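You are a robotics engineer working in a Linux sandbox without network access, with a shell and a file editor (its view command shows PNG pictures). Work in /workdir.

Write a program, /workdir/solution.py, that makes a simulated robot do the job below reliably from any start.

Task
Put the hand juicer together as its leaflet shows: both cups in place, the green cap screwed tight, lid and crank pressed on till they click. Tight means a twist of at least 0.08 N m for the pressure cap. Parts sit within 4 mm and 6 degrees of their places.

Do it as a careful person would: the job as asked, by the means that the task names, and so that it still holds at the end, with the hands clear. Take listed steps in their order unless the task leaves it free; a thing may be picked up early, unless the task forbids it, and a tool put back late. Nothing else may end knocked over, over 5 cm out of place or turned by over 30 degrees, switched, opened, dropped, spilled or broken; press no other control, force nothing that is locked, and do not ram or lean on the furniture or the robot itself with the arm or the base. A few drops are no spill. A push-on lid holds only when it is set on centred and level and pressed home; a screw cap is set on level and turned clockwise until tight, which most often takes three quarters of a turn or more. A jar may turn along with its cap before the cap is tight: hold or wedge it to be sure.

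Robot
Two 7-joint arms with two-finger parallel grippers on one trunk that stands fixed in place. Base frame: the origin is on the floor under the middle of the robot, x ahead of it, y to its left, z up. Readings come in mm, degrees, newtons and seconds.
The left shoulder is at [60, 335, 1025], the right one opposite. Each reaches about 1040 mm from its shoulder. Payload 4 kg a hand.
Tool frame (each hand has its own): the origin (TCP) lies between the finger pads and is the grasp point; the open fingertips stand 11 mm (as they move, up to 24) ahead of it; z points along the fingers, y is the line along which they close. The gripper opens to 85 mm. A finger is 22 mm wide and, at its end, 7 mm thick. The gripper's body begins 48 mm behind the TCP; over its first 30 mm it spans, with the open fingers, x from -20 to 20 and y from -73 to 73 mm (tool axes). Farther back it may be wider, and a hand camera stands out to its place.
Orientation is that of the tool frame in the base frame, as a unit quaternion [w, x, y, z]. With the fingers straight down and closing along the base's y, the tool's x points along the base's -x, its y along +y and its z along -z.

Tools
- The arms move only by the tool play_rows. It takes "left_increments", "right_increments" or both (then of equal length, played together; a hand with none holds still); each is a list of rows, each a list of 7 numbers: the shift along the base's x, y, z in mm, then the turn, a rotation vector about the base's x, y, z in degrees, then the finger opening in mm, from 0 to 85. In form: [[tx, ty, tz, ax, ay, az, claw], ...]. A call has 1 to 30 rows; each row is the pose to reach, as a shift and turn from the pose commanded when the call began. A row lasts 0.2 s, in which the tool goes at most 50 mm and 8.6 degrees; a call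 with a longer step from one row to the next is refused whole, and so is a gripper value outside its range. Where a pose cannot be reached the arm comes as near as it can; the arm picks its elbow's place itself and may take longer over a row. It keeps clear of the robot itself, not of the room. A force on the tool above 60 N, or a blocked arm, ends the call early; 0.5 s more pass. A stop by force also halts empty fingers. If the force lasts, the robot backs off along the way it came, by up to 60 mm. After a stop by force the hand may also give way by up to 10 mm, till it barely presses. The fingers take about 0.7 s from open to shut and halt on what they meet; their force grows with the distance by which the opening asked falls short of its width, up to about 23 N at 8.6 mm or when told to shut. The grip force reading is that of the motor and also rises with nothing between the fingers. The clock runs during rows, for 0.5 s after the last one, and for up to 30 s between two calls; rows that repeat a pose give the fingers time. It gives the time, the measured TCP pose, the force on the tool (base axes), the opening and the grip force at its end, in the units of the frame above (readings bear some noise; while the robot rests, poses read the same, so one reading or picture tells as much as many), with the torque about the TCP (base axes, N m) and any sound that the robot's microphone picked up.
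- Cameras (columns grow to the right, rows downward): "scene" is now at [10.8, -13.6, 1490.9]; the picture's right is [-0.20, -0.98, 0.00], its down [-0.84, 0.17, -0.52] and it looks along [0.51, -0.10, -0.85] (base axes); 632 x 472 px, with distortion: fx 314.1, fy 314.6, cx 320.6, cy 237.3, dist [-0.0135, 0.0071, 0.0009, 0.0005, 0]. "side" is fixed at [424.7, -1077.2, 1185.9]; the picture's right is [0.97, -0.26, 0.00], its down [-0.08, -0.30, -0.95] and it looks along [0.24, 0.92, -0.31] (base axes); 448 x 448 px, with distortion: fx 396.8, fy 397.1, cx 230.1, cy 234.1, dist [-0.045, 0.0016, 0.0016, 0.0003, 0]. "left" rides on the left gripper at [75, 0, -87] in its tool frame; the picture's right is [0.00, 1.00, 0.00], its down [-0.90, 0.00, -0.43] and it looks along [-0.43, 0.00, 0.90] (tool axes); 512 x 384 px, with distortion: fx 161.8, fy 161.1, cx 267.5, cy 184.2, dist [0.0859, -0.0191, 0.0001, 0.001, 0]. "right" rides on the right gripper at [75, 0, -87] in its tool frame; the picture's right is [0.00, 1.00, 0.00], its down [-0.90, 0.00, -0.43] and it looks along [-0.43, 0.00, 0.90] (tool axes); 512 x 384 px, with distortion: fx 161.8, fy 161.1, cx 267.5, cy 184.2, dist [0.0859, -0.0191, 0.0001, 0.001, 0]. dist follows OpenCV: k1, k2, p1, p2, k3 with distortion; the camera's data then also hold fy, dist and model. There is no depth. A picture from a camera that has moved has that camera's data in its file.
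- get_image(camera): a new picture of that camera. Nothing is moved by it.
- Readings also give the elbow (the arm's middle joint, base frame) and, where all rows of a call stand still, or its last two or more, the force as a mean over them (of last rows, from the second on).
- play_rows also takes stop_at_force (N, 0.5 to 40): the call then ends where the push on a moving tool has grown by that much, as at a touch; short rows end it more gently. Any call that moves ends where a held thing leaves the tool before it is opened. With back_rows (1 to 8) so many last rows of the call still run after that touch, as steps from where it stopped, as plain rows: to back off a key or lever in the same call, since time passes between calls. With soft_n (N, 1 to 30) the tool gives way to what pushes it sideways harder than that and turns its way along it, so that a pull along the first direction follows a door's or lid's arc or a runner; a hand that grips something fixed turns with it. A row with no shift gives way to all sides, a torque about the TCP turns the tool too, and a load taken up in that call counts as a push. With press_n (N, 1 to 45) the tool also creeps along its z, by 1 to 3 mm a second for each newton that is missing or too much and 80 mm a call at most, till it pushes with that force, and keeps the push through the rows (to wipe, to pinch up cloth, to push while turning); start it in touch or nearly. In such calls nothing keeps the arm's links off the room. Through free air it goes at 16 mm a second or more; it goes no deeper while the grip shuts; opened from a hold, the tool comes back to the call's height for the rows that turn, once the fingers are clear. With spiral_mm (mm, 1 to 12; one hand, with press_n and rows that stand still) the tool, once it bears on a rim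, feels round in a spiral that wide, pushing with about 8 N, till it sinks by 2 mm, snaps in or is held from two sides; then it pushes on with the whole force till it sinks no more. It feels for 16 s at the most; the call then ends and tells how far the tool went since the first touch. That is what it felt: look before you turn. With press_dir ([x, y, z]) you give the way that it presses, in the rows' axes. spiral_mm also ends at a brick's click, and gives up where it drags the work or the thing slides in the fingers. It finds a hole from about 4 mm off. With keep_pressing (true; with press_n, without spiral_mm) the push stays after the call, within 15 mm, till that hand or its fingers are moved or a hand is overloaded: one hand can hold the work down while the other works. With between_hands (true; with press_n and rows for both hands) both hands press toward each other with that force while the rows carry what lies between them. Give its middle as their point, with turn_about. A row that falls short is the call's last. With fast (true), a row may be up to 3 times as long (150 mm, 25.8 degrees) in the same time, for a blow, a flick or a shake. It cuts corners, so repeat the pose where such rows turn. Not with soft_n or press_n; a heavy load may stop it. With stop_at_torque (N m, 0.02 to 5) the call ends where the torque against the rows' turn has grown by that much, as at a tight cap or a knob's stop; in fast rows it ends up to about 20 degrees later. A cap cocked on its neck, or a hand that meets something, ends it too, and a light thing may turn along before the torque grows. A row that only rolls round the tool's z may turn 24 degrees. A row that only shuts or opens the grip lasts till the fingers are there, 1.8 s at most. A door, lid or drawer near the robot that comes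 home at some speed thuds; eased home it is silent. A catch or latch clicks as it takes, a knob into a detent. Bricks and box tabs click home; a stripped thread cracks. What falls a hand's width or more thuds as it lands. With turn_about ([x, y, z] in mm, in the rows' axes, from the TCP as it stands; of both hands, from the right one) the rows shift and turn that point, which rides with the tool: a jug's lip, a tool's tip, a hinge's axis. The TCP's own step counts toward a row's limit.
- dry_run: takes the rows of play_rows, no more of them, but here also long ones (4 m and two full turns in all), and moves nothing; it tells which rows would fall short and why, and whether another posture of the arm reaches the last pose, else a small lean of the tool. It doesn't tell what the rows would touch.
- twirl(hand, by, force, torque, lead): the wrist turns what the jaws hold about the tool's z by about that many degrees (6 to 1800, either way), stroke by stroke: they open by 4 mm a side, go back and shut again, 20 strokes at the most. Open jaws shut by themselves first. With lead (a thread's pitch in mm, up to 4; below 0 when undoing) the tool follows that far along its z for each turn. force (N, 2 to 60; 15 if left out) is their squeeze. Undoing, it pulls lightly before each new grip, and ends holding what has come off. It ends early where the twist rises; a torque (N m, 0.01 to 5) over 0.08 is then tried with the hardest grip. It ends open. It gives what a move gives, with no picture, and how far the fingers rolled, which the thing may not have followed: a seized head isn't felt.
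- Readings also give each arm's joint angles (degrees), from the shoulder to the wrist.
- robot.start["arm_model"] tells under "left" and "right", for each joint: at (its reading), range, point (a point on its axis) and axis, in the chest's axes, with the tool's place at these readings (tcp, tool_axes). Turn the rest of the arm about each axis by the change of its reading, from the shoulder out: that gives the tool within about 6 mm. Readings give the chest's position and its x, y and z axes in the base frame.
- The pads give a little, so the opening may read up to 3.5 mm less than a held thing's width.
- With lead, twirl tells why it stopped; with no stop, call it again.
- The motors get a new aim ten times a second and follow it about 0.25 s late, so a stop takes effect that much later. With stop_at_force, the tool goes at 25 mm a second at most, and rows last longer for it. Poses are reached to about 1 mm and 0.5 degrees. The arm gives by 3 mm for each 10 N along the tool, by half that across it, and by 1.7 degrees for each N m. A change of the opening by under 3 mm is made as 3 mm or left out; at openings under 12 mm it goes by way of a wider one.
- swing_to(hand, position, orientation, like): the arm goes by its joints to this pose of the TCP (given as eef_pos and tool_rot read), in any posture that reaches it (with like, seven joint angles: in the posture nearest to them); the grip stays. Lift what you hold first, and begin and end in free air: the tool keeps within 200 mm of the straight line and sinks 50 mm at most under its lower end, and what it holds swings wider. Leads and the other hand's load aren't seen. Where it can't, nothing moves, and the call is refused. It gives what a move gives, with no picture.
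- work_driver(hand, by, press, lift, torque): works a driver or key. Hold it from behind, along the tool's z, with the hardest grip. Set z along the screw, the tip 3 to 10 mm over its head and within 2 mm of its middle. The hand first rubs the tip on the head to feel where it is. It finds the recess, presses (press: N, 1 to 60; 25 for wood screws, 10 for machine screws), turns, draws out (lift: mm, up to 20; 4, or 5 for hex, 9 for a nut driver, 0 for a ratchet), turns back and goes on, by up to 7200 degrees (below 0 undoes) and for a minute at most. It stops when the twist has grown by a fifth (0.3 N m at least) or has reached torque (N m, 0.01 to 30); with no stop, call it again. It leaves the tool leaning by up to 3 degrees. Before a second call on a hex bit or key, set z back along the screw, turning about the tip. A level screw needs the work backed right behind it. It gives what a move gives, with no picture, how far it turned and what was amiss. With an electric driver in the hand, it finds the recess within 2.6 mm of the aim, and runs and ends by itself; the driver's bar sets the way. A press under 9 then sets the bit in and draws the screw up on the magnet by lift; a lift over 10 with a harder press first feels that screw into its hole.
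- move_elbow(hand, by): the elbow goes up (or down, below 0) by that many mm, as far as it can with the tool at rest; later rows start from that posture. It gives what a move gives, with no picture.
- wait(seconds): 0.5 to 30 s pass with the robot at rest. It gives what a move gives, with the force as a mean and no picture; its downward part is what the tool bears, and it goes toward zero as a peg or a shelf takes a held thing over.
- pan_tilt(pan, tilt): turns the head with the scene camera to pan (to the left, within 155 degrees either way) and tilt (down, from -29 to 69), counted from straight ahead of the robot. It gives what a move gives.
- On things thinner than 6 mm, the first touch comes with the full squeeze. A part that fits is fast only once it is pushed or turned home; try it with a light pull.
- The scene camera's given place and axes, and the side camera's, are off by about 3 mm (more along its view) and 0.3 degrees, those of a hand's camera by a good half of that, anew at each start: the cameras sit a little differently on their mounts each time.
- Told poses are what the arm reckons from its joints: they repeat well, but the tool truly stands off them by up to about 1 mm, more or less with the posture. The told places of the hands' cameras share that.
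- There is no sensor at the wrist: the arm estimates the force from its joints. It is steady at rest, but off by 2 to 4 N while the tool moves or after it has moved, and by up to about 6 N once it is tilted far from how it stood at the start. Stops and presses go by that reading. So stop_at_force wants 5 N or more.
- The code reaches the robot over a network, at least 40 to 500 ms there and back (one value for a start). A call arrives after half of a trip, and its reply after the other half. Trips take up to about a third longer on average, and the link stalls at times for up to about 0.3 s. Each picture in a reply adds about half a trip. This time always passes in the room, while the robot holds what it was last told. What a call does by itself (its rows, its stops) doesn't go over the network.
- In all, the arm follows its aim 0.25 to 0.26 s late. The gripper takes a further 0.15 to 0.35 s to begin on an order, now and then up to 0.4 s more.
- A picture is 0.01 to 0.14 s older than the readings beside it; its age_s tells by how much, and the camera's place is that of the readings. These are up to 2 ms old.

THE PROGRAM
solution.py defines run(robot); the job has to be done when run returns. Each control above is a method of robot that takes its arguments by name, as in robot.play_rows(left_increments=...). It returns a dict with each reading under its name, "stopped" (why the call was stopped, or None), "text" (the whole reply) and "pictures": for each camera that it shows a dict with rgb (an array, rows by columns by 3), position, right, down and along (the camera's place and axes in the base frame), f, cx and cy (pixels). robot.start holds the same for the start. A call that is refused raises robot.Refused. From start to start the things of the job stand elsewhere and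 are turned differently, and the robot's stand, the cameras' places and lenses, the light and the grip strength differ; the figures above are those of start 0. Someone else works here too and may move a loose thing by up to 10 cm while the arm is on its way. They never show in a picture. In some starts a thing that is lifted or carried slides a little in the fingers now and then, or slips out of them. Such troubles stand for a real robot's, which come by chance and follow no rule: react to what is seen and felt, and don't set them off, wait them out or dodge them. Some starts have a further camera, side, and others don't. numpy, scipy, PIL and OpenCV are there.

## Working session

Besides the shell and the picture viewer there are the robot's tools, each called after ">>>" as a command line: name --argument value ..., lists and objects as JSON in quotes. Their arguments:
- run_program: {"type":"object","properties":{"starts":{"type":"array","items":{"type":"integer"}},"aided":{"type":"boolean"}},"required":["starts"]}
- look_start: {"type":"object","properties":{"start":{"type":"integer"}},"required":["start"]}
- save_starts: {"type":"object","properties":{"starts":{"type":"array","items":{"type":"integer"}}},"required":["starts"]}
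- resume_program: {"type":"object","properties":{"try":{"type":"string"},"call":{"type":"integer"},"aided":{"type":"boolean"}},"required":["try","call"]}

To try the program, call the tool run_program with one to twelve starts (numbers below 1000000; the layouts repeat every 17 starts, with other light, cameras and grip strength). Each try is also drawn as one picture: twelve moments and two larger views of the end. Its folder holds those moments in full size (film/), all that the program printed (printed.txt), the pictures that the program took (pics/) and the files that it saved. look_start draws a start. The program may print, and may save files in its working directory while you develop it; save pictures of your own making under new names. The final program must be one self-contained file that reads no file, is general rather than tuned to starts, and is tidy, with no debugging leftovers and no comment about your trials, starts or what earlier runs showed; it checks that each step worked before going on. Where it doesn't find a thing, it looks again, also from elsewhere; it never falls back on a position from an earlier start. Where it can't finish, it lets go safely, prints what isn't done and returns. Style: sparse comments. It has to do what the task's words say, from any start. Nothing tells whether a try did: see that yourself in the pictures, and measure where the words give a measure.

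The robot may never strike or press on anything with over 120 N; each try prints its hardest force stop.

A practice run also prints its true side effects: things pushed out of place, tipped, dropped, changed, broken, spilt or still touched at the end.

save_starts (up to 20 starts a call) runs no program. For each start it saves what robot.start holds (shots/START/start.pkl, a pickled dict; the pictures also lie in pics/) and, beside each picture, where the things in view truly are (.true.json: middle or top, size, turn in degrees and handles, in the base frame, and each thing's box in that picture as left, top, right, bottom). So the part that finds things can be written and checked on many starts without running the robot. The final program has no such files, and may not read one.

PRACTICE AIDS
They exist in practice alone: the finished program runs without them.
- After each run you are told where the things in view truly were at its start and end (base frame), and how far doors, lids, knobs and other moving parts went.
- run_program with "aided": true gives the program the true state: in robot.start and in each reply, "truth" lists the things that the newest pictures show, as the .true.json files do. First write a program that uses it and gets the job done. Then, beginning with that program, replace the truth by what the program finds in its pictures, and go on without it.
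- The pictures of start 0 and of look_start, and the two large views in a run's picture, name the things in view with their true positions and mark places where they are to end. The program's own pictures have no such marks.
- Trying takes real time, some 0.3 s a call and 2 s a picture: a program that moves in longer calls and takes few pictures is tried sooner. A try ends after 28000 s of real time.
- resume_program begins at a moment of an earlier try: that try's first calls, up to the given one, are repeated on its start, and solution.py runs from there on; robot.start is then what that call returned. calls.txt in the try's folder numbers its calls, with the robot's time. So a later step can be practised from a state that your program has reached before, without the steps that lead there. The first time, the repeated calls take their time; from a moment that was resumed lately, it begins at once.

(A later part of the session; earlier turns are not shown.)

View /workdir/runs/054_start342/film.png

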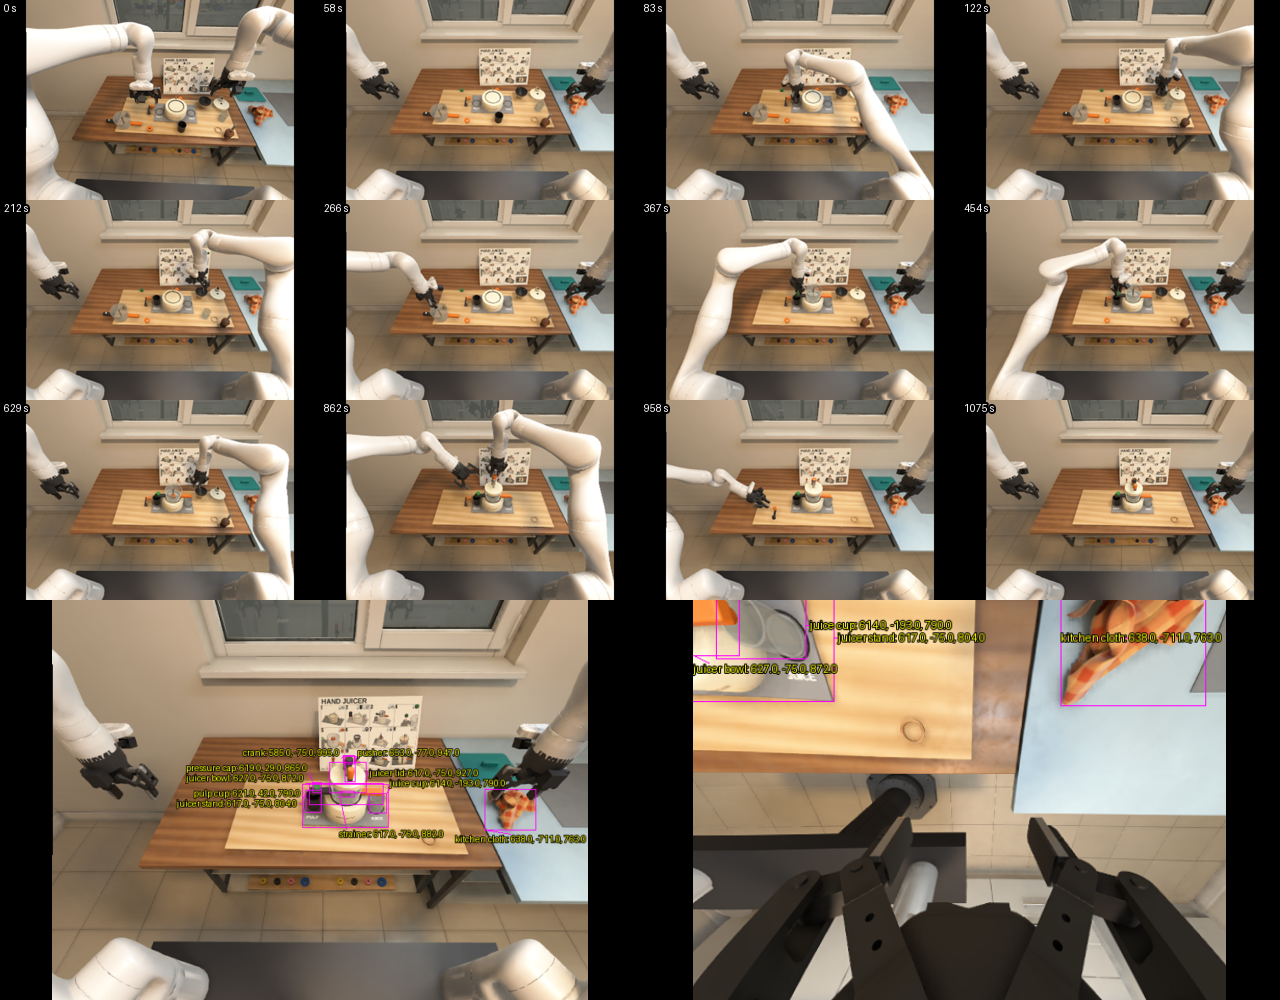

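```bash
cd /workdir; sed -n 1,110p solution.py; sed -n 265,324p solution.py
```

```text
"""Assembles the hand juicer: finds each part by fitting its shape to the pictures, then plans, grips, seats and checks it."""
import copy
import functools
import itertools
from collections import namedtuple

import cv2
import numpy as np
from scipy.spatial import ConvexHull, cKDTree
from scipy.spatial.transform import Rotation

UP = np.array([0.0, 0.0, 1.0])
HANDS = ("left", "right")


# ---------------------------------------------------------------- geometry

def vec(*a):
    return np.array(a, float)


def norm(v):
    return np.linalg.norm(v, axis=-1)


def unit(v):
    v = np.asarray(v, float)
    return v / np.maximum(norm(v), 1e-9)[..., None]


def turn(degrees):
    return Rotation.from_rotvec(np.radians(degrees)).as_matrix()


def turn_of(R):
    return np.degrees(Rotation.from_matrix(R).as_rotvec())


def frame(p=(0, 0, 0), R=None):
    T = np.eye(4)
    T[:3, 3] = p
    if R is not None:
        T[:3, :3] = R
    return T


def shift(x=0.0, y=0.0, z=0.0):
    return frame((x, y, z))


def spin(axis, degrees):
    c, s = np.cos(np.radians(degrees)), np.sin(np.radians(degrees))
    i, j = (axis + 1) % 3, (axis + 2) % 3
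    T = np.eye(4)
    T[i, i], T[i, j], T[j, i], T[j, j] = c, -s, s, c
    return T


def rx(a):
    return spin(0, a)


def ry(a):
    return spin(1, a)


def rz(a):
    return spin(2, a)


def inv(T):
    return frame(-T[:3, :3].T @ T[:3, 3], T[:3, :3].T)


def apply(T, points):
    return np.asarray(points, float) @ T[:3, :3].T + T[:3, 3]


def nudged(T, step, pivot=(0, 0, 0)):
    """T shifted by step[:3] and turned by step[3:] about its own point pivot, both in the outer axes."""
    R = turn(step[3:]) @ T[:3, :3]
    return frame(apply(T, pivot) + step[:3] - R @ np.asarray(pivot, float), R)


def angle(a, b):
    return np.degrees(np.arccos(np.clip(dot(unit(a), unit(b)), -1, 1)))


def dot(a, b):
    return np.sum(a * b, -1)


def heading(v):
    return np.degrees(np.arctan2(v[1], v[0]))


def wrap(a):
    return (a + 180.0) % 360.0 - 180.0


def apart(A, B):
    return norm(A[:3, 3] - B[:3, 3]), norm(turn_of(A[:3, :3] @ B[:3, :3].T))


def blend(A, B, t):
    return nudged(A, t * np.r_[B[:3, 3] - A[:3, 3], turn_of(B[:3, :3] @ A[:3, :3].T)])


# ---------------------------------------------------------------- shapes

    def distance(self, points):
        return np.min([s.distance(points) for s in self.solids], 0)


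def tip_of(opening):
    """How far the fingertips stand ahead of the TCP."""
    return np.sqrt(57.15 ** 2 - (opening / 2 - 4.9) ** 2) - 32.0


def hand_pieces(opening):
    """The hand as convex pieces in the tool frame: fingers and links, palm, cable socket, camera, wrist."""
    h, t = opening / 2, tip_of(opening)
    a = np.radians(46 * (1 - opening / 85))
    ky, kz = 30.6 + 31.5 * np.cos(a) + 3.8 * np.sin(a), -83.5 + 31.5 * np.sin(a) - 3.8 * np.cos(a)
    links = [(11, [(h, t), (h + 7, t), (h + 13, t - 22), (h + 14, t - 38), (h, t - 38)]),
             (14, [(h + 1, t - 38), (h + 16, t - 36), (h + 31, t - 47), (h + 29, t - 57), (h + 2, t - 50)]),
             (14, [(h + 19, t - 50), (h + 31, t - 47), (ky + 7, kz), (ky + 2, kz - 7), (ky - 7, kz - 2)]),
             (19.5, [(h + 1, t - 42), (h + 9, t - 38), (h + 14, t - 47), (20, -80), (7, -76)])]
    pieces = [np.array([(x, s * y, z) for x in (-w, w) for y, z in corners], float)
              for w, corners in links for s in (-1, 1)]
    palm = [(x * w, y * b, z) for w, b, z in ((16, 24, -48), (20, 40, -62), (20, 42, -105)) for x in (-1, 1) for y in (-1, 1)]
    socket = itertools.product((-55, -36), (-20, 20), (-121, -81))
    camera = [(x, y, z) for x, z in ((62, -89), (90, -76), (104, -108), (36, -135), (36, -115)) for y in (-17, 17)]
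    wrist = [apply(rz(a), (r, 0, z)) for r, z in ((42, -101), (50, -310)) for a in range(0, 360, 45)]
    wrist += itertools.product((90,), (-46, 46), (-150, -190))
    return pieces + [np.array(list(p), float) for p in (palm, socket, camera, wrist)]


def filled(corners):
    return (corners[:, None] + (corners - corners[:, None]) * np.linspace(0, 0.5, 4)[:, None, None, None]).reshape(-1, 3)


@functools.lru_cache(None)
def hand_cloud():
    points = np.vstack([filled(p) for p in hand_pieces(85)])
    return np.unique(np.round(points / 12), axis=0) * 12


@functools.lru_cache(None)
def hand_hulls(opening):
    return [(p.min(0), p.max(0), np.unique(ConvexHull(p).equations.round(5), axis=0)) for p in hand_pieces(opening)]


def hand_gaps(T, opening, cloud, far=30.0):
    """For each piece of the hand, how near the points come to it; below zero if they are inside."""
    p = apply(inv(T), cloud)
    p = p[(np.abs(p[:, 0] - 22) < 83 + far) & (np.abs(p[:, 1]) < 75 + far) & (p[:, 2] < 25 + far)]
    gaps = []
    for low, high, planes in hand_hulls(round(opening)):
        boxed = np.maximum(low - p, p - high).max(1)
        near = boxed < far
        gaps.append(np.maximum((p[near] @ planes[:, :3].T + planes[:, 3]).max(1), boxed[near]).min(initial=far))
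    return np.array(gaps)


PADS = Shape(Block((-10.9, 42.7, -22), (9, 50.7, 11)), Block((-10.9, -50.7, -22), (9, -42.7, 11)), gap=1.5,
             shown=lambda p: (p[:, 2] > -15) & ((np.abs(p[:, 1]) < 50.6) | (p[:, 2] > 3)))


# ---------------------------------------------------------------- the juicer
```

```bash
cd /workdir; a=$(grep -n "^class Trouble" solution.py | cut -d: -f1); sed -n "$((a-22)),$((a+212))p" solution.py; grep -n "#" solution.py | grep -v -- "-----" | cut -c1-190
```

```text
                p, pull, way, weight, _ = seen_in.match(target, pose, reach)
                A = np.zeros((len(p), len(scale)))
                A[:, :6] = lever(p, pull, apply(T, shape.middle)) * (target is shape)
                A[:, column:column + 6] = -lever(p, pull, view.eye) @ np.kron(np.eye(2), view.pose[:3, :3])
                rows.append((A * scale, way, weight * share))
        step = robust_step(*(np.concatenate(x) for x in zip(*rows)), reach, total)
        total, change = total + step, (step * scale).reshape(-1, 6)
        T = nudged(T, change[0], shape.middle)
        for mount, d in zip(mounts, change[1:]):
            mount[:] = mount @ frame(d[:3], turn(d[3:]))
    return T


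# ---------------------------------------------------------------- arms

UPPER_ARM, FOREARM, WRIST_TO_TCP, REACH = 420.8, 314.3, 309.5, 724.0
DOWN = frame(R=np.diag([-1.0, 1.0, -1.0]))
LENS = vec(75, 0, -87)
HOME_JOINTS = [-60, 24, -56, 92, 21, 75, 1]
LOWEST_ELBOW = 1040.0


class Trouble(Exception):
    tries = 1


class Lost(Trouble):
    tries = 4


def pointing(p, yaw=0.0, lean=0.0):
    """A tool pose whose camera looks toward the heading yaw, with the fingers swung that way by lean."""
    return frame(p) @ rz(yaw) @ ry(-lean) @ DOWN


class Arm:
    def __init__(self, rig, side):
        self.rig, self.side = rig, side
        self.sign = 1 if side == "left" else -1
        self.model, self.chest = rig.robot.start["arm_model"][side], vec(*rig.now["chest position"])
        self.shoulder = self.chest + self.model["point"][1]
        self.home = pointing((440, 480 * self.sign, 1030), 180)
        self.grip = 85.0

    def read(self, name):
        return self.rig.now[self.side + "_" + name]

    @property
    def other(self):
        return self.rig.arms[self.side == "left"]

    @property
    def pose(self):
        w, x, y, z = self.read("tool_rot")
        return frame(self.read("eef_pos"), Rotation.from_quat([x, y, z, w]).as_matrix())

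    @property
    def flipped(self):
        """Whether the wrist has gone over to its other posture, in which its joints soon meet their stops."""
        return self.read("joint angles")[5] < 0

    @property
    def swivel(self):
        """How far the elbow is swung outward from its highest place."""
        along, elbow = unit(apply(self.pose, (0, 0, -WRIST_TO_TCP)) - self.shoulder), self.read("elbow") - self.shoulder
        up = unit(UP - along * along[2])
        return heading((elbow @ up, self.sign * elbow @ np.cross(up, along)))

    def tool_at(self, joints):
        """The tool's pose at these joint angles."""
        T = frame(self.chest)
        for point, axis, change in zip(self.model["point"], self.model["axis"], joints - vec(*self.model["at"])):
            T = T @ frame(point, turn(unit(axis) * change)) @ frame(-vec(*point))
        return T @ frame(self.model["tcp"], np.transpose(self.model["tool_axes"]))

    def forearm(self, p, z, swivel=20.0):
        """The forearm's direction for a tool at p that points along z, and the wrist's distance from the shoulder."""
        span = p - WRIST_TO_TCP * z - self.shoulder
        along, d = unit(span), np.clip(norm(span), 200, UPPER_ARM + FOREARM - 1)[..., None]
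        cosine = (FOREARM ** 2 + d * d - UPPER_ARM ** 2) / (2 * FOREARM * d)
        up = unit(UP - along * along[..., 2:])
        elbow = np.cos(np.radians(swivel)) * up + np.sin(np.radians(swivel)) * self.sign * np.cross(up, along)
        return along * cosine - elbow * np.sqrt(1 - cosine ** 2), norm(span)

    def posture(self, T):
        """Stretch in mm, wrist bend and wrist roll in degrees."""
        x, z = T[..., :3, 0], T[..., :3, 2]
        fore, reach = self.forearm(T[..., :3, 3], z)
        return reach, angle(fore, z), np.degrees(np.arctan2(dot(np.cross(fore, x), z), dot(fore, x)))

    def cramped(self, wrist):
        """By how much the wrist is too near the body."""
        return 190 + 0.35 * np.maximum(100 - self.sign * wrist[..., 1], 0) - wrist[..., 0]

    def forearm_axes(self, p, z):
        """The way in which the elbow bends the forearm, its hinge, and the forearm's direction."""
        fore = self.forearm(p, z)[0]
        hinge = unit(np.cross(p - WRIST_TO_TCP * z - self.shoulder, fore))
        return np.cross(hinge, fore), hinge, fore

    def flexion(self, p, z):
        """How far the wrist bends, and to which side, counted from the way in which the elbow bends."""
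        inward, hinge, fore = self.forearm_axes(p, z)
        return angle(z, fore), np.degrees(np.arctan2(dot(z, hinge), dot(z, inward)))

    def flexed(self, p, z):
        """For a way through the places p, directions from the first of z to the last in which the wrist bends evenly."""
        bend, side = (np.radians(np.linspace(a[0], a[-1], len(p)))[:, None] for a in self.flexion(p, z))
        for _ in range(10):
            inward, hinge, fore = self.forearm_axes(p, z)
            z = unit(z + np.cos(bend) * fore + np.sin(bend) * (np.cos(side) * inward + np.sin(side) * hinge))
        return z

    def strain(self, T):
        """How awkward the poses are; infinite beyond the arm's range."""
        p, z, (reach, bend, roll) = T[..., :3, 3], T[..., :3, 2], self.posture(T)
        wrist, straight = p - WRIST_TO_TCP * z, np.min([angle(self.forearm(p, z, s)[0], z) for s in (-10, 20, 50)], 0)
        hard = np.maximum([(reach - REACH) / 40 + 1, (bend - 95) / 15, (np.abs(roll) - 110) / 40], 0)
        soft = np.maximum([(400 - reach) / 65, (44 - straight) / 18, (np.abs(self.flexion(p, z)[1]) - 70) / 40,
                           self.cramped(wrist) / 60 + 1, -self.sign * wrist[..., 1] / 110 - 1], 0)
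        cost = (hard ** 2).sum(0) + (soft ** 4).sum(0) + np.maximum(-self.sign * p[..., 1], 0) / 300
        return np.where((hard.max(0) > 1) | (soft.max(0) > 1.5), np.inf, cost)

    def limb(self, T):
        """Points along the middle of hand, wrist and forearm."""
        p, z, t = T[:3, 3], T[:3, 2], np.linspace(0, 1, 8)[:, None]
        return np.vstack([p - z * (110 + t * (WRIST_TO_TCP - 110)), p - z * WRIST_TO_TCP - t * FOREARM * self.forearm(p, z)[0]])

    def distance(self, T):
        return norm(self.limb(T)[:, None] - self.other.limb(self.other.pose)).min()

    def drawn_in(self, p, z, least=0.0):
        """The place near p, at its height, that keeps the wrist within the arm's range and least from the shoulder."""
        p = p + vec(max(self.cramped(p - WRIST_TO_TCP * z), 0), 0, 0)
        span = p - WRIST_TO_TCP * z - self.shoulder
        limits = np.sqrt(np.maximum(vec(least, REACH) ** 2 - span[2] ** 2, 1))
        return p + (np.clip(norm(span[:2]), *limits) - norm(span[:2])) * unit(vec(*span[:2], 0))

    def raised(self, T, height):
        return frame(self.drawn_in(vec(*T[:2, 3], max(height, T[2, 3])), T[:3, 2]), T[:3, :3])

    def sweep(self, A, B):
        """Poses from A to B in which the wrist neither straightens nor meets a stop."""
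        joint = self.sign * self.read("joint angles")[6]
        first, last = joint + wrap(self.posture(A)[2] - joint), self.posture(B)[2]
        count = int(max(apart(A, B)[0] / 25, angle(A[:3, 2], B[:3, 2]) / 8, abs(last - first) / 12)) + 2
        straight, poses, least = np.linspace(A, B, count), [], min(self.posture(A)[0], self.posture(B)[0], 400)
        places, ways = straight[:, :3, 3], unit(straight[:, :3, 2])
        bend, side = self.flexion(places, ways)
        if bend.min() < min(bend[0], bend[-1], 38) - 5 or np.abs(np.diff(side)).max() > 180:
            ways = self.flexed(places, ways)
        for p, z, roll in list(zip(places, ways, np.linspace(first, last, count)))[1:-1]:
            p = self.drawn_in(p, z, least)
            y = unit(np.cross(z, self.forearm(p, z)[0]))
            poses.append(frame(p, np.c_[np.cross(y, z), y, z]) @ rz(roll))
        return poses + [B]


def paced(start, poses, step=45.0, swing=8.0):
    """Rows that pass evenly through poses, no longer than step and swing."""
    knots = [start] + list(poses)
    cost = np.cumsum([0] + [max(d / step, a / swing, 1e-6) for d, a in map(apart, knots, knots[1:])])
    rows = []
    for c in np.linspace(0, cost[-1], int(np.ceil(cost[-1])) + 1)[1:]:
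        i = min(np.searchsorted(cost, c), len(knots) - 1)
        rows.append(blend(knots[i - 1], knots[i], (c - cost[i - 1]) / (cost[i] - cost[i - 1])))
    return rows


class Rig:
    def __init__(self, robot):
        self.robot, self.now, self.clicks = robot, robot.start, 0
        self.arms = [Arm(self, side) for side in HANDS]

    def call(self, name, **options):
        try:
            reply = getattr(self.robot, name)(**options)
        except self.robot.Refused as refusal:
            raise Trouble("the robot refused a move: %s" % refusal)
        self.clicks += any(word in str(reply.get("heard")) for word in ("snap", "click"))
        self.now = {**self.now, **reply}
        return self.now

    @staticmethod
    def rows(arm, start, poses):
        return [np.r_[T[:3, 3] - start[:3, 3], turn_of(T[:3, :3] @ start[:3, :3].T), arm.grip].tolist() for T in poses]

    def reaches(self, arm, poses):
        rows = self.rows(arm, arm.pose, poses[::-(len(poses) // 30 + 1)][::-1])
        try:
            return "fall short" not in self.robot.dry_run(**{arm.side + "_increments": rows})["text"]
        except self.robot.Refused:
            return True

    def play(self, paths, **options):
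        """Moves the arms through their rows of poses; returns why it was stopped, if it was."""
        count = max(map(len, paths.values()))
        starts = {arm: arm.pose for arm in paths}
        for first in range(0, count, 30):
            rows = {}
            for arm, path in paths.items():
                part = [path[min(i, len(path) - 1)] for i in range(first, min(count, first + 30))]
                rows[arm.side + "_increments"], starts[arm] = self.rows(arm, starts[arm], part), part[-1]
            if self.call("play_rows", **rows, **options)["stopped"]:
                break
        return self.now["stopped"]

    def go(self, arm, poses, step=45.0, swing=8.0, **options):
        return self.play({arm: paced(arm.pose, poses, step, swing) + [poses[-1]]}, **options)

    def twist(self, arm, degrees, pivot, **options):
        """Turns a hand that points down clockwise about the upright through the pivot; one that does not lean just rolls."""
        turns = np.linspace(0, degrees, int(degrees / 20) + 2)[1:]
        if angle(arm.pose[:3, 2], -UP) < 4:
            return self.play({arm: [arm.pose @ rz(a) for a in turns]}, **options)
        return self.go(arm, [frame(pivot) @ rz(-a) @ frame(-pivot) @ arm.pose for a in turns], **options)

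    def untwist(self, arm):
        """Gives an arm that is at home its usual posture back, as far as the robot finds a way."""
        joints = vec(*arm.read("joint angles"))
        drift = np.abs(joints - HOME_JOINTS)
        if drift.max() > 35:
            stages = np.linspace(joints, HOME_JOINTS, int(drift[:6].max() / 70) + 2)[1:]
            for like, T in zip(stages, [arm.tool_at(stage) for stage in stages[:-1]] + [arm.home]):
                x, y, z, w = Rotation.from_matrix(T[:3, :3]).as_quat().tolist()
                try:
                    self.call("swing_to", hand=arm.side, position=T[:3, 3].tolist(), orientation=[w, x, y, z], like=like.tolist())
                except Trouble:
                    break

    def set_grip(self, arm, opening):
        arm.grip = float(np.clip(opening, 0, 85))
        self.play({arm: [arm.pose] * 2})
        return arm.read("opening")

332:RING = (286.5, -109.5, 12)  # A low wooden ring that is part of the board.
374:# For each loose part: its most telling colour, that patch's radius, and the tilts in which it can rest.
396:# Functions of log red/green, log green/blue and log brightness, each relative to the board.
1205:# Where a part is gripped: the axis and height, the width there, how far the fingertips reach past, a wall's radius,
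1206:# the angles that the fingers may make with the part's axis, and a price for holds that are less sure.
1525:# For each part, in the leaflet's order: what guides it, its pose on that, from how high it is led in,
1526:# how far above its seat it is let go, and how far off it may end.
1540:# For the parts that click: the height of the face to press, the opening to press with, the headings of the fingers.
1544:# Where the cap is too far off for an upright hand, a leaning one makes shorter strokes.
1547:# For the parts that can swing in their seats: the pivot, the angle that is put up with,
1548:# and the handle that swings them back with its pose, hold and azimuth.
1585:    # Moving
1652:    # Looking
1658:            # The told places of a hand and of its camera differ by a small steady amount.
1835:    # Handling
1964:    # Fastening
2019:            # Let go by a little at first, so that the part cannot spring aside.
2049:    # The steps
```

>>> run_program --starts '[349,350,351,352,353,354,355,356,357]'

```text
start 349: the program ran to its end; ended at 848 s after 511 calls; force stops 0; side effects: none; picture: runs/055_start349/film.png
truly, at the start (base frame, mm): juicer stand middle [588.0, -52.0, 804.0], turned -90.0 degrees; juice cup middle [485.0, -260.0, 784.0], turned 165.0 degrees; juicer bowl middle [590.0, 324.0, 792.0], turned -89.0 degrees; seal ring middle [447.0, 94.0, 756.0], turned -26.0 degrees; auger middle [504.0, -386.0, 823.0], turned 139.0 degrees; strainer middle [664.0, -272.0, 788.0], turned -90.0 degrees; pulp cup middle [428.0, 230.0, 784.0], turned 58.0 degrees; pusher middle [747.0, -182.0, 761.0], turned 111.0 degrees; juicer lid middle [662.0, -416.0, 779.0], turned 143.0 degrees; crank middle [448.0, -46.0,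 773.0], turned 0.0 degrees; pressure cap middle [479.0, 315.0, 761.0], turned 62.0 degrees; juicer board middle [568.0, -52.0, 748.0], turned -90.0 degrees
truly, at the end (base frame, mm): juicer stand middle [588.0, -52.0, 804.0], turned -90.0 degrees; juice cup middle [588.0, -170.0, 790.0], turned 150.0 degrees; juicer bowl middle [597.0, -52.0, 872.0], turned -89.0 degrees; seal ring middle [588.0, -52.0, 841.0], turned -32.0 degrees; auger middle [587.0, -52.0, 921.0], turned -86.0 degrees; strainer middle [587.0, -52.0, 882.0], turned -74.0 degrees; pulp cup middle [587.0, 66.0, 790.0], turned 133.0 degrees; pusher middle [623.0, -52.0, 947.0], turned -125.0 degrees; juicer lid middle [587.0, -52.0, 927.0], turned -89.0 degrees; crank middle [554.0, -54.0, 995.0], turned -87.0 degrees; pressure cap middle [585.0, 52.0, 865.0], turned 83.0 degrees; kitchen cloth middle [637.0, -761.0, 763.0], its own corners [[606.0, -857.0, 746.0], [679.0, -829.0, 741.0], [649.0, -681.0, 741.0], [530.0, -732.0, 741.0]], 24% lying open
Trouble with the cap: it is no longer where it was.

start 350: the program ran to its end; ended at 904 s after 587 calls; force stops 0; side effects: none; picture: runs/055_start350/film.png
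truly, at the start (base frame, mm): juicer stand middle [564.0, -19.0, 804.0], turned -90.0 degrees; juice cup middle [425.0, -219.0, 784.0], turned -90.0 degrees; juicer bowl middle [579.0, 374.0, 792.0], turned 78.0 degrees; seal ring middle [366.0, 103.0, 752.0], turned -108.0 degrees; auger middle [417.0, -390.0, 823.0], turned -36.0 degrees; strainer middle [707.0, -289.0, 788.0], turned -7.0 degrees; pulp cup middle [389.0, 190.0, 784.0], turned 114.0 degrees; pusher middle [540.0, -215.0, 773.0], turned -81.0 degrees; juicer lid middle [591.0, -440.0, 777.0], turned -90.0 degrees; crank middle [358.0, -13.0, 758.0], turned -165.0 degrees; pressure cap middle [686.0, 42.0, 761.0], turned 110.0 degrees; juicer board middle [544.0, -19.0, 748.0], turned -90.0 degrees
truly, at the end (base frame, mm): juicer stand middle [564.0, -19.0, 804.0], turned -90.0 degrees; juice cup middle [565.0, -138.0, 790.0], turned 45.0 degrees; juicer bowl middle [574.0, -20.0, 872.0], turned -89.0 degrees; seal ring middle [563.0, -20.0, 841.0], turned -32.0 degrees; auger middle [564.0, -20.0, 921.0], turned 100.0 degrees; strainer middle [563.0, -20.0, 882.0], turned 84.0 degrees; pulp cup middle [563.0, 99.0, 790.0], turned -171.0 degrees; pusher middle [599.0, -20.0, 947.0], turned -134.0 degrees; juicer lid middle [564.0, -20.0, 927.0], turned -89.0 degrees; crank middle [530.0, -21.0, 995.0], turned -89.0 degrees; pressure cap middle [562.0, 84.0, 865.0], turned -171.0 degrees; kitchen cloth middle [588.0, -761.0, 763.0], its own corners [[556.0, -857.0, 746.0], [630.0, -829.0, 741.0], [599.0, -680.0, 741.0], [480.0, -732.0, 741.0]], 24% lying open
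Trouble with the lid: it slipped out of the fingers.
Trouble with the crank: it slipped out of the fingers.

start 351: the program ran to its end; ended at 928 s after 603 calls; force stops 0; side effects: none; picture: runs/055_start351/film.png
truly, at the start (base frame, mm): juicer stand middle [516.0, -15.0, 804.0], turned -87.0 degrees; juice cup middle [513.0, -232.0, 784.0], turned -41.0 degrees; juicer bowl middle [507.0, 354.0, 792.0], turned 31.0 degrees; seal ring middle [366.0, 105.0, 756.0], turned 43.0 degrees; auger middle [446.0, -331.0, 823.0], turned 109.0 degrees; strainer middle [733.0, 67.0, 775.0], turned 89.0 degrees; pulp cup middle [364.0, 177.0, 784.0], turned -87.0 degrees; pusher middle [411.0, -200.0, 773.0], turned 89.0 degrees; juicer lid middle [573.0, -361.0, 779.0], turned -85.0 degrees; crank middle [353.0, -21.0, 765.0], turned -152.0 degrees; pressure cap middle [435.0, 168.0, 761.0], turned 76.0 degrees; juicer board middle [496.0, -16.0, 748.0], turned -87.0 degrees
truly, at the end (base frame, mm): juicer stand middle [516.0, -15.0, 804.0], turned -87.0 degrees; juice cup middle [523.0, -133.0, 790.0], turned 98.0 degrees; juicer bowl middle [526.0, -14.0, 872.0], turned -86.0 degrees; seal ring middle [516.0, -14.0, 841.0], turned 63.0 degrees; auger middle [516.0, -14.0, 921.0], turned 127.0 degrees; strainer middle [516.0, -14.0, 882.0], turned 66.0 degrees; pulp cup middle [509.0, 104.0, 790.0], turned 6.0 degrees; pusher middle [551.0, -12.0, 947.0], turned 167.0 degrees; juicer lid middle [516.0, -14.0, 927.0], turned -86.0 degrees; crank middle [484.0, -17.0, 995.0], turned -84.0 degrees; pressure cap middle [510.0, 90.0, 865.0], turned 80.0 degrees; kitchen cloth middle [538.0, -761.0, 763.0], its own corners [[506.0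, -857.0, 746.0], [580.0, -829.0, 741.0], [549.0, -680.0, 741.0], [430.0, -732.0, 741.0]], 24% lying open
Trouble with the seal: the right arm cannot get there.

start 352: the program ran to its end; ended at 1177 s after 598 calls; force stops 0; side effects: none; picture: runs/055_start352/film.png
truly, at the start (base frame, mm): juicer stand middle [681.0, -8.0, 804.0], turned -90.0 degrees; juice cup middle [519.0, -185.0, 784.0], turned -67.0 degrees; juicer bowl middle [690.0, 390.0, 792.0], turned -72.0 degrees; seal ring middle [498.0, 126.0, 756.0], turned -3.0 degrees; auger middle [510.0, -300.0, 823.0], turned -148.0 degrees; strainer middle [670.0, -229.0, 788.0], turned 81.0 degrees; pulp cup middle [540.0, 191.0, 784.0], turned -90.0 degrees; pusher middle [668.0, 196.0, 773.0], turned -76.0 degrees; juicer lid middle [692.0, -387.0, 779.0], turned -43.0 degrees; crank middle [479.0, -76.0, 759.0], turned -161.0 degrees; pressure cap middle [803.0, -38.0, 761.0], turned -14.0 degrees; juicer board middle [661.0, -8.0, 748.0], turned -90.0 degrees
truly, at the end (base frame, mm): juicer stand middle [681.0, -8.0, 804.0], turned -90.0 degrees; juice cup middle [682.0, -126.0, 790.0], turned -81.0 degrees; juicer bowl middle [691.0, -8.0, 872.0], turned -90.0 degrees; seal ring middle [682.0, -8.0, 841.0], turned 111.0 degrees; auger middle [682.0, -8.0, 921.0], turned 168.0 degrees; strainer middle [681.0, -8.0, 882.0], turned 126.0 degrees; pulp cup middle [681.0, 110.0, 790.0], turned -29.0 degrees; pusher middle [717.0, -9.0, 947.0], turned 29.0 degrees; juicer lid middle [681.0, -8.0, 927.0], turned -90.0 degrees; crank middle [648.0, -7.0, 995.0], turned -91.0 degrees; pressure cap middle [682.0, 96.0, 865.0], turned 76.0 degrees; kitchen cloth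 middle [688.0, -711.0, 763.0], its own corners [[656.0, -807.0, 746.0], [730.0, -779.0, 741.0], [699.0, -630.0, 741.0], [580.0, -682.0, 741.0]], 24% lying open
Trouble with the crank: it is no longer where it was.

start 353: the program ran to its end; ended at 886 s after 529 calls; force stops 0; side effects: none; picture: runs/055_start353/film.png
truly, at the start (base frame, mm): juicer stand middle [665.0, -21.0, 804.0], turned 92.0 degrees; juice cup middle [432.0, -235.0, 784.0], turned 108.0 degrees; juicer bowl middle [536.0, 362.0, 792.0], turned -162.0 degrees; seal ring middle [416.0, 113.0, 756.0], turned -89.0 degrees; auger middle [515.0, -58.0, 823.0], turned -49.0 degrees; strainer middle [629.0, -290.0, 788.0], turned -3.0 degrees; pulp cup middle [582.0, 203.0, 784.0], turned -46.0 degrees; pusher middle [377.0, 183.0, 773.0], turned 48.0 degrees; juicer lid middle [563.0, -435.0, 775.0], turned -3.0 degrees; crank middle [518.0, -174.0, 765.0], turned -57.0 degrees; pressure cap middle [505.0, 228.0, 761.0], turned -96.0 degrees; juicer board middle [537.0, 5.0, 748.0], turned -89.0 degrees
truly, at the end (base frame, mm): juicer stand middle [665.0, -21.0, 804.0], turned 92.0 degrees; juice cup middle [661.0, 97.0, 790.0], turned 95.0 degrees; juicer bowl middle [654.0, -22.0, 872.0], turned 92.0 degrees; seal ring middle [664.0, -21.0, 841.0], turned 30.0 degrees; auger middle [664.0, -22.0, 921.0], turned 28.0 degrees; strainer middle [664.0, -22.0, 882.0], turned 118.0 degrees; pulp cup middle [670.0, -139.0, 790.0], turned -14.0 degrees; pusher middle [629.0, -23.0, 949.0], turned 178.0 degrees; juicer lid middle [664.0, -22.0, 928.0], turned 93.0 degrees; crank middle [697.0, -22.0, 995.0], turned 90.0 degrees; pressure cap middle [667.0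, -125.0, 865.0], turned 115.0 degrees; kitchen cloth middle [588.0, -761.0, 763.0], its own corners [[556.0, -857.0, 746.0], [630.0, -829.0, 741.0], [599.0, -680.0, 741.0], [480.0, -732.0, 741.0]], 24% lying open

start 354: the program ran to its end; ended at 1055 s after 623 calls; force stops 0; side effects: none; picture: runs/055_start354/film.png
truly, at the start (base frame, mm): juicer stand middle [619.0, 19.0, 804.0], turned -87.0 degrees; juice cup middle [494.0, -175.0, 784.0], turned 10.0 degrees; juicer bowl middle [527.0, 362.0, 792.0], turned -156.0 degrees; seal ring middle [576.0, -183.0, 756.0], turned 11.0 degrees; auger middle [477.0, -331.0, 823.0], turned -176.0 degrees; strainer middle [732.0, -237.0, 788.0], turned 75.0 degrees; pulp cup middle [817.0, 229.0, 767.0], turned -83.0 degrees; pusher middle [485.0, 110.0, 773.0], turned 76.0 degrees; juicer lid middle [634.0, -389.0, 779.0], turned 99.0 degrees; crank middle [460.0, 55.0, 763.0], turned -162.0 degrees; pressure cap middle [783.0, 66.0, 755.0], turned -77.0 degrees; juicer board middle [599.0, 18.0, 748.0], turned -87.0 degrees
truly, at the end (base frame, mm): juicer stand middle [619.0, 19.0, 804.0], turned -87.0 degrees; juice cup middle [625.0, -99.0, 790.0], turned -2.0 degrees; juicer bowl middle [630.0, 19.0, 872.0], turned -86.0 degrees; seal ring middle [620.0, 19.0, 841.0], turned 173.0 degrees; auger middle [620.0, 18.0, 921.0], turned 158.0 degrees; strainer middle [620.0, 19.0, 882.0], turned 154.0 degrees; pulp cup middle [611.0, 136.0, 790.0], turned -123.0 degrees; pusher middle [655.0, 21.0, 947.0], turned -160.0 degrees; juicer lid middle [620.0, 18.0, 927.0], turned -86.0 degrees; crank middle [587.0, 15.0, 995.0], turned -86.0 degrees; pressure cap middle [612.0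, 122.0, 865.0], turned -63.0 degrees; kitchen cloth middle [637.0, -761.0, 763.0], its own corners [[606.0, -857.0, 746.0], [679.0, -829.0, 741.0], [649.0, -681.0, 741.0], [530.0, -732.0, 741.0]], 24% lying open

start 355: the program ran to its end; ended at 908 s after 546 calls; force stops 0; side effects: none; picture: runs/055_start355/film.png
truly, at the start (base frame, mm): juicer stand middle [549.0, 12.0, 804.0], turned -89.0 degrees; juice cup middle [498.0, -201.0, 784.0], turned 102.0 degrees; juicer bowl middle [479.0, 340.0, 792.0], turned -165.0 degrees; seal ring middle [505.0, 200.0, 756.0], turned 94.0 degrees; auger middle [399.0, -191.0, 823.0], turned 118.0 degrees; strainer middle [660.0, -306.0, 788.0], turned -89.0 degrees; pulp cup middle [400.0, -3.0, 784.0], turned 15.0 degrees; pusher middle [401.0, -80.0, 773.0], turned -98.0 degrees; juicer lid middle [504.0, -342.0, 779.0], turned 144.0 degrees; crank middle [677.0, 3.0, 765.0], turned 146.0 degrees; pressure cap middle [380.0, 171.0, 761.0], turned 88.0 degrees; juicer board middle [529.0, 11.0, 748.0], turned -89.0 degrees
truly, at the end (base frame, mm): juicer stand middle [549.0, 12.0, 804.0], turned -89.0 degrees; juice cup middle [552.0, -106.0, 790.0], turned -121.0 degrees; juicer bowl middle [559.0, 13.0, 872.0], turned -89.0 degrees; seal ring middle [549.0, 13.0, 841.0], turned 49.0 degrees; auger middle [550.0, 13.0, 921.0], turned 119.0 degrees; strainer middle [550.0, 13.0, 882.0], turned 46.0 degrees; pulp cup middle [546.0, 130.0, 790.0], turned 106.0 degrees; pusher middle [585.0, 13.0, 949.0], turned 38.0 degrees; juicer lid middle [549.0, 13.0, 928.0], turned -90.0 degrees; crank middle [517.0, 13.0, 995.0], turned -90.0 degrees; pressure cap middle [547.0,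 117.0, 865.0], turned -1.0 degrees; kitchen cloth middle [588.0, -661.0, 763.0], its own corners [[556.0, -757.0, 746.0], [629.0, -729.0, 741.0], [599.0, -580.0, 741.0], [480.0, -632.0, 741.0]], 24% lying open

start 356: the program ran to its end; ended at 1222 s after 652 calls; force stops 0; side effects: none; picture: runs/055_start356/film.png
truly, at the start (base frame, mm): juicer stand middle [611.0, 114.0, 804.0], turned -89.0 degrees; juice cup middle [462.0, -47.0, 784.0], turned 61.0 degrees; juicer bowl middle [549.0, 505.0, 792.0], turned -139.0 degrees; seal ring middle [463.0, 180.0, 756.0], turned 65.0 degrees; auger middle [552.0, -104.0, 823.0], turned 15.0 degrees; strainer middle [738.0, -139.0, 788.0], turned -132.0 degrees; pulp cup middle [440.0, 312.0, 784.0], turned -16.0 degrees; pusher middle [470.0, -251.0, 773.0], turned 36.0 degrees; juicer lid middle [615.0, -318.0, 776.0], turned -175.0 degrees; crank middle [549.0, 309.0, 765.0], turned -142.0 degrees; pressure cap middle [733.0, 314.0, 761.0], turned 154.0 degrees; juicer board middle [591.0, 113.0, 748.0], turned -89.0 degrees
truly, at the end (base frame, mm): juicer stand middle [611.0, 114.0, 804.0], turned -89.0 degrees; juice cup middle [612.0, -5.0, 790.0], turned 153.0 degrees; juicer bowl middle [621.0, 114.0, 872.0], turned -89.0 degrees; seal ring middle [611.0, 114.0, 841.0], turned 79.0 degrees; auger middle [610.0, 115.0, 921.0], turned 31.0 degrees; strainer middle [610.0, 114.0, 882.0], turned -56.0 degrees; pulp cup middle [610.0, 232.0, 790.0], turned 45.0 degrees; pusher middle [470.0, -251.0, 773.0], turned 36.0 degrees; juicer lid middle [626.0, -393.0, 759.0], turned -167.0 degrees; crank middle [549.0, 309.0, 765.0], turned -142.0 degrees; pressure cap middle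 [609.0, 218.0, 865.0], turned 156.0 degrees; kitchen cloth middle [637.0, -661.0, 763.0], its own corners [[606.0, -757.0, 746.0], [679.0, -729.0, 741.0], [649.0, -581.0, 741.0], [530.0, -632.0, 741.0]], 24% lying open
Trouble with the lid: it slipped out of the fingers.
Trouble with the lid: the fingers missed it.
Trouble with the lid: the fingers missed it.
Trouble with the lid: the fingers missed it.
Trouble with the lid: the fingers missed it.
Trouble with the lid: the fingers missed it.
Trouble with the lid: the fingers missed it.
Trouble with the lid: the fingers missed it.
Trouble with the lid: the fingers missed it.
Trouble with the lid: the fingers missed it.
Trouble with the lid: the fingers missed it.
Trouble with the lid: the fingers missed it.
Stopped: the lid could not be put in place. Not done: lid, pusher, crank.

start 357: the program ran to its end; ended at 1096 s after 567 calls; force stops 0; side effects: none; picture: runs/055_start357/film.png
truly, at the start (base frame, mm): juicer stand middle [650.0, -94.0, 804.0], turned -91.0 degrees; juice cup middle [547.0, -334.0, 784.0], turned -165.0 degrees; juicer bowl middle [745.0, 275.0, 792.0], turned -17.0 degrees; seal ring middle [512.0, -7.0, 756.0], turned -4.0 degrees; auger middle [486.0, -423.0, 823.0], turned -156.0 degrees; strainer middle [825.0, -375.0, 781.0], turned 2.0 degrees; pulp cup middle [487.0, 117.0, 784.0], turned -12.0 degrees; pusher middle [477.0, -260.0, 773.0], turned 78.0 degrees; juicer lid middle [649.0, -479.0, 779.0], turned -80.0 degrees; crank middle [483.0, -103.0, 764.0], turned 121.0 degrees; pressure cap middle [796.0, 55.0, 761.0], turned 175.0 degrees; juicer board middle [630.0, -94.0, 748.0], turned -91.0 degrees
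truly, at the end (base frame, mm): juicer stand middle [650.0, -94.0, 804.0], turned -91.0 degrees; juice cup middle [647.0, -212.0, 790.0], turned -166.0 degrees; juicer bowl middle [661.0, -94.0, 872.0], turned -91.0 degrees; seal ring middle [651.0, -94.0, 841.0], turned -37.0 degrees; auger middle [651.0, -94.0, 921.0], turned -54.0 degrees; strainer middle [650.0, -94.0, 882.0], turned -178.0 degrees; pulp cup middle [655.0, 24.0, 790.0], turned 62.0 degrees; pusher middle [686.0, -95.0, 947.0], turned -30.0 degrees; juicer lid middle [651.0, -94.0, 927.0], turned -91.0 degrees; crank middle [618.0, -93.0, 995.0], turned -91.0 degrees; pressure cap middle [653.0, 10.0, 865.0], turned 99.0 degrees
```

```bash
cd /workdir; ls runs/055_start356/pics | tail -60 | tr '\n' ' '; cat dev/pl.py; cat dev/f_plan.py | sed -n 1,75p
```

```text
539_right.json 539_right.png 542_right.json 542_right.png 548_right.json 548_right.png 557_right.json 557_right.png 560_right.json 560_right.png 564_right.json 564_right.png 574_right.json 574_right.png 577_right.json 577_right.png 582_right.json 582_right.png 591_right.json 591_right.png 594_right.json 594_right.png 598_right.json 598_right.png 607_right.json 607_right.png 610_right.json 610_right.png 614_right.json 614_right.png 624_right.json 624_right.png 627_right.json 627_right.png 631_right.json 631_right.png 640_right.json 640_right.png 643_right.json 643_right.png 647_right.json 647_right.png 657_right.json 657_right.png 660_right.json 660_right.png 664_right.json 664_right.png 673_right.json 673_right.png 676_right.json 676_right.png 680_right.json 680_right.png 690_right.json 690_right.png 693_right.json 693_right.png 697_right.json 697_right.png from rl import *
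import json
D='/workdir/runs/048_start294/pics/'
def L(n):
    f=glob.glob(D+'%03d_*.png'%n)[0]; p=json.load(open(f[:-3]+'json')); p={k:(np.array(v) if isinstance(v,list) else v) for k,v in p.items()}
    p['rgb']=cv2.imread(f)[...,::-1].copy(); cam=f.split('_')[-1][:-4]
    R=np.array([p[k] for k in('right','down','along')]).T; Rt=np.array([[0,1,0],[-.902,0,-.431],[-.431,0,.902]]).T
    Rb=Rotation.from_matrix(R@np.linalg.inv(Rt)).as_matrix(); H=frame(p['position']-Rb@LENS,Rb)
    return dict(call=n,camera=cam,pic=p,hands={cam:(H,85.)},mounts={c:np.eye(4) for c in('left','right','scene')},poses={})
if __name__=='__main__':
    B=shift(644,-48.5,832)@rz(-89.5)
    ims=[crop(L(n),(644,-48,865),150,320,draw=[('bowl',B)] if i>99 else []) for i,n in enumerate([267,271,286,289,305,308,324,327,343,347,379,382])]
    cv2.imwrite(OUT,np.vstack([np.hstack(ims[i:i+4]) for i in (0,4,8)])[...,::-1])


# ---------------------------------------------------------------- planning

# Where a part is gripped: the axis and height, the width there, how far the fingertips reach past, a wall's radius,
# the angles that the fingers may make with the part's axis, and a price for holds that are less sure.
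LEANS = (0, 8, 12, 16, 20, 24, 35, 45, 55, 62, 70, 90, 110, 125, 135, 145, 160, 180)
Hold = namedtuple("Hold", "at height width depth radius leans price", defaults=[0.0, LEANS, 0.0])
AXIS = (0, 0)
CUP_HOLDS = [Hold(AXIS, 48, 56.5, 12), Hold(AXIS, 34, 55, 8, price=0.5), Hold(AXIS, 59, 4, 6, 26.7, (35, 45, 55), 12)]
HOLDS = {
    "pulp cup": CUP_HOLDS,
    "juice cup": CUP_HOLDS,
    "bowl": [Hold(AXIS, 62, 10, 12), Hold(AXIS, 64, 4, 9, 55.5, price=0.5)],
    "cap": [Hold(AXIS, 11, 29, 4), Hold(AXIS, 14, 29, 2.5, price=0.5)],
    "seal": [Hold(AXIS, 6.5, 39, 4.5)],
    "strainer": [Hold(AXIS, 67, 4.5, 4, 43.5), Hold(AXIS, -6, 47.7, 9, leans=LEANS[9:], price=0.5),
                 Hold(AXIS, 80.5, 4.5, 8, 43.5, (62, 66, 68), 1)],
    "auger": [Hold(AXIS, 122, 13.8, 12), Hold(AXIS, 85, 13.8, 4, price=0.5)],
    "lid": [Hold((0, CHUTE_Y), 45, 32.5, 9)],
    "pusher": [Hold(AXIS, 34, 33.6, 4)],
    "crank": [Hold(AXIS, 13, 26, 8), Hold((0, KNOB_Y), 33, 22.5, 7, price=0.5)],
}
DEAREST = 40.0
Grasp = namedtuple("Grasp", "hold lean kind point tool")
Plan = namedtuple("Plan", "cost arm grasp opening goal")


def grasp_by(name, index, azimuth, lean, flip):
    hold = HOLDS[name][index]
    point = shift(*hold.at, hold.height) @ rz(azimuth) @ shift(y=hold.radius)
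    tool = point @ DOWN @ rz(flip) @ ry(lean) @ shift(z=hold.depth - tip_of(hold.width))
    return Grasp(hold, lean, (index, lean, flip), point[:3, 3], tool)


@functools.lru_cache(None)
def grasps(name):
    return [grasp_by(name, i, azimuth, sign * lean, flip) for i, hold in enumerate(HOLDS[name]) for azimuth in range(0, 360, 15)
            for lean in hold.leans for sign in (1, -1)[:1 + (0 < lean < 180)] for flip in (0, 180)[:1 + (hold.radius > 0)]]


def seating_price(grasp):
    return abs(grasp.lean) / 10 if grasp.kind[0] == 0 and abs(grasp.lean) <= 24 else np.inf


def backed(T, distance):
    return T @ shift(z=-distance)


def overdraft(margin):
    """The price of going below a margin, which is done by 3 mm at most and only for want of another way."""
    return 0.0 if margin >= 0 else 5 - 6 * margin if margin > -3 else np.inf


def shortfall(gap, least, ample):
    return 3 * np.clip((ample - gap) / (ample - least), 0, 1) ** 2 + overdraft(gap - least)


def slant(tools):
    tilt = angle(tools[..., :3, 2], -UP)
    return np.where(tilt < 73, (np.maximum(tilt - 45, 0) / 13) ** 2, np.inf)


def distrust(arm, tools, failed):
    """The price of tool poses for being like those at which this arm has failed."""
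    return sum(3.0 * ((norm(tools[..., :3, 3] - T[:3, 3]) < 25) & (angle(tools[..., :3, 0], T[:3, 0]) < 40))
               for tried, T in failed if tried is arm)


def touching(point, R, opening):
    """The tool's pose, turned by R, in which the lowest part of its fingertips is at the point."""
    tips = apply(R, [(x, s * (opening / 2 + y), tip_of(opening)) for x in (-10, 10) for y in (0, 7) for s in (-1, 1)])
    return frame(point - tips[tips[:, 2] < tips[:, 2].min() + 0.3].mean(0)) @ R
```

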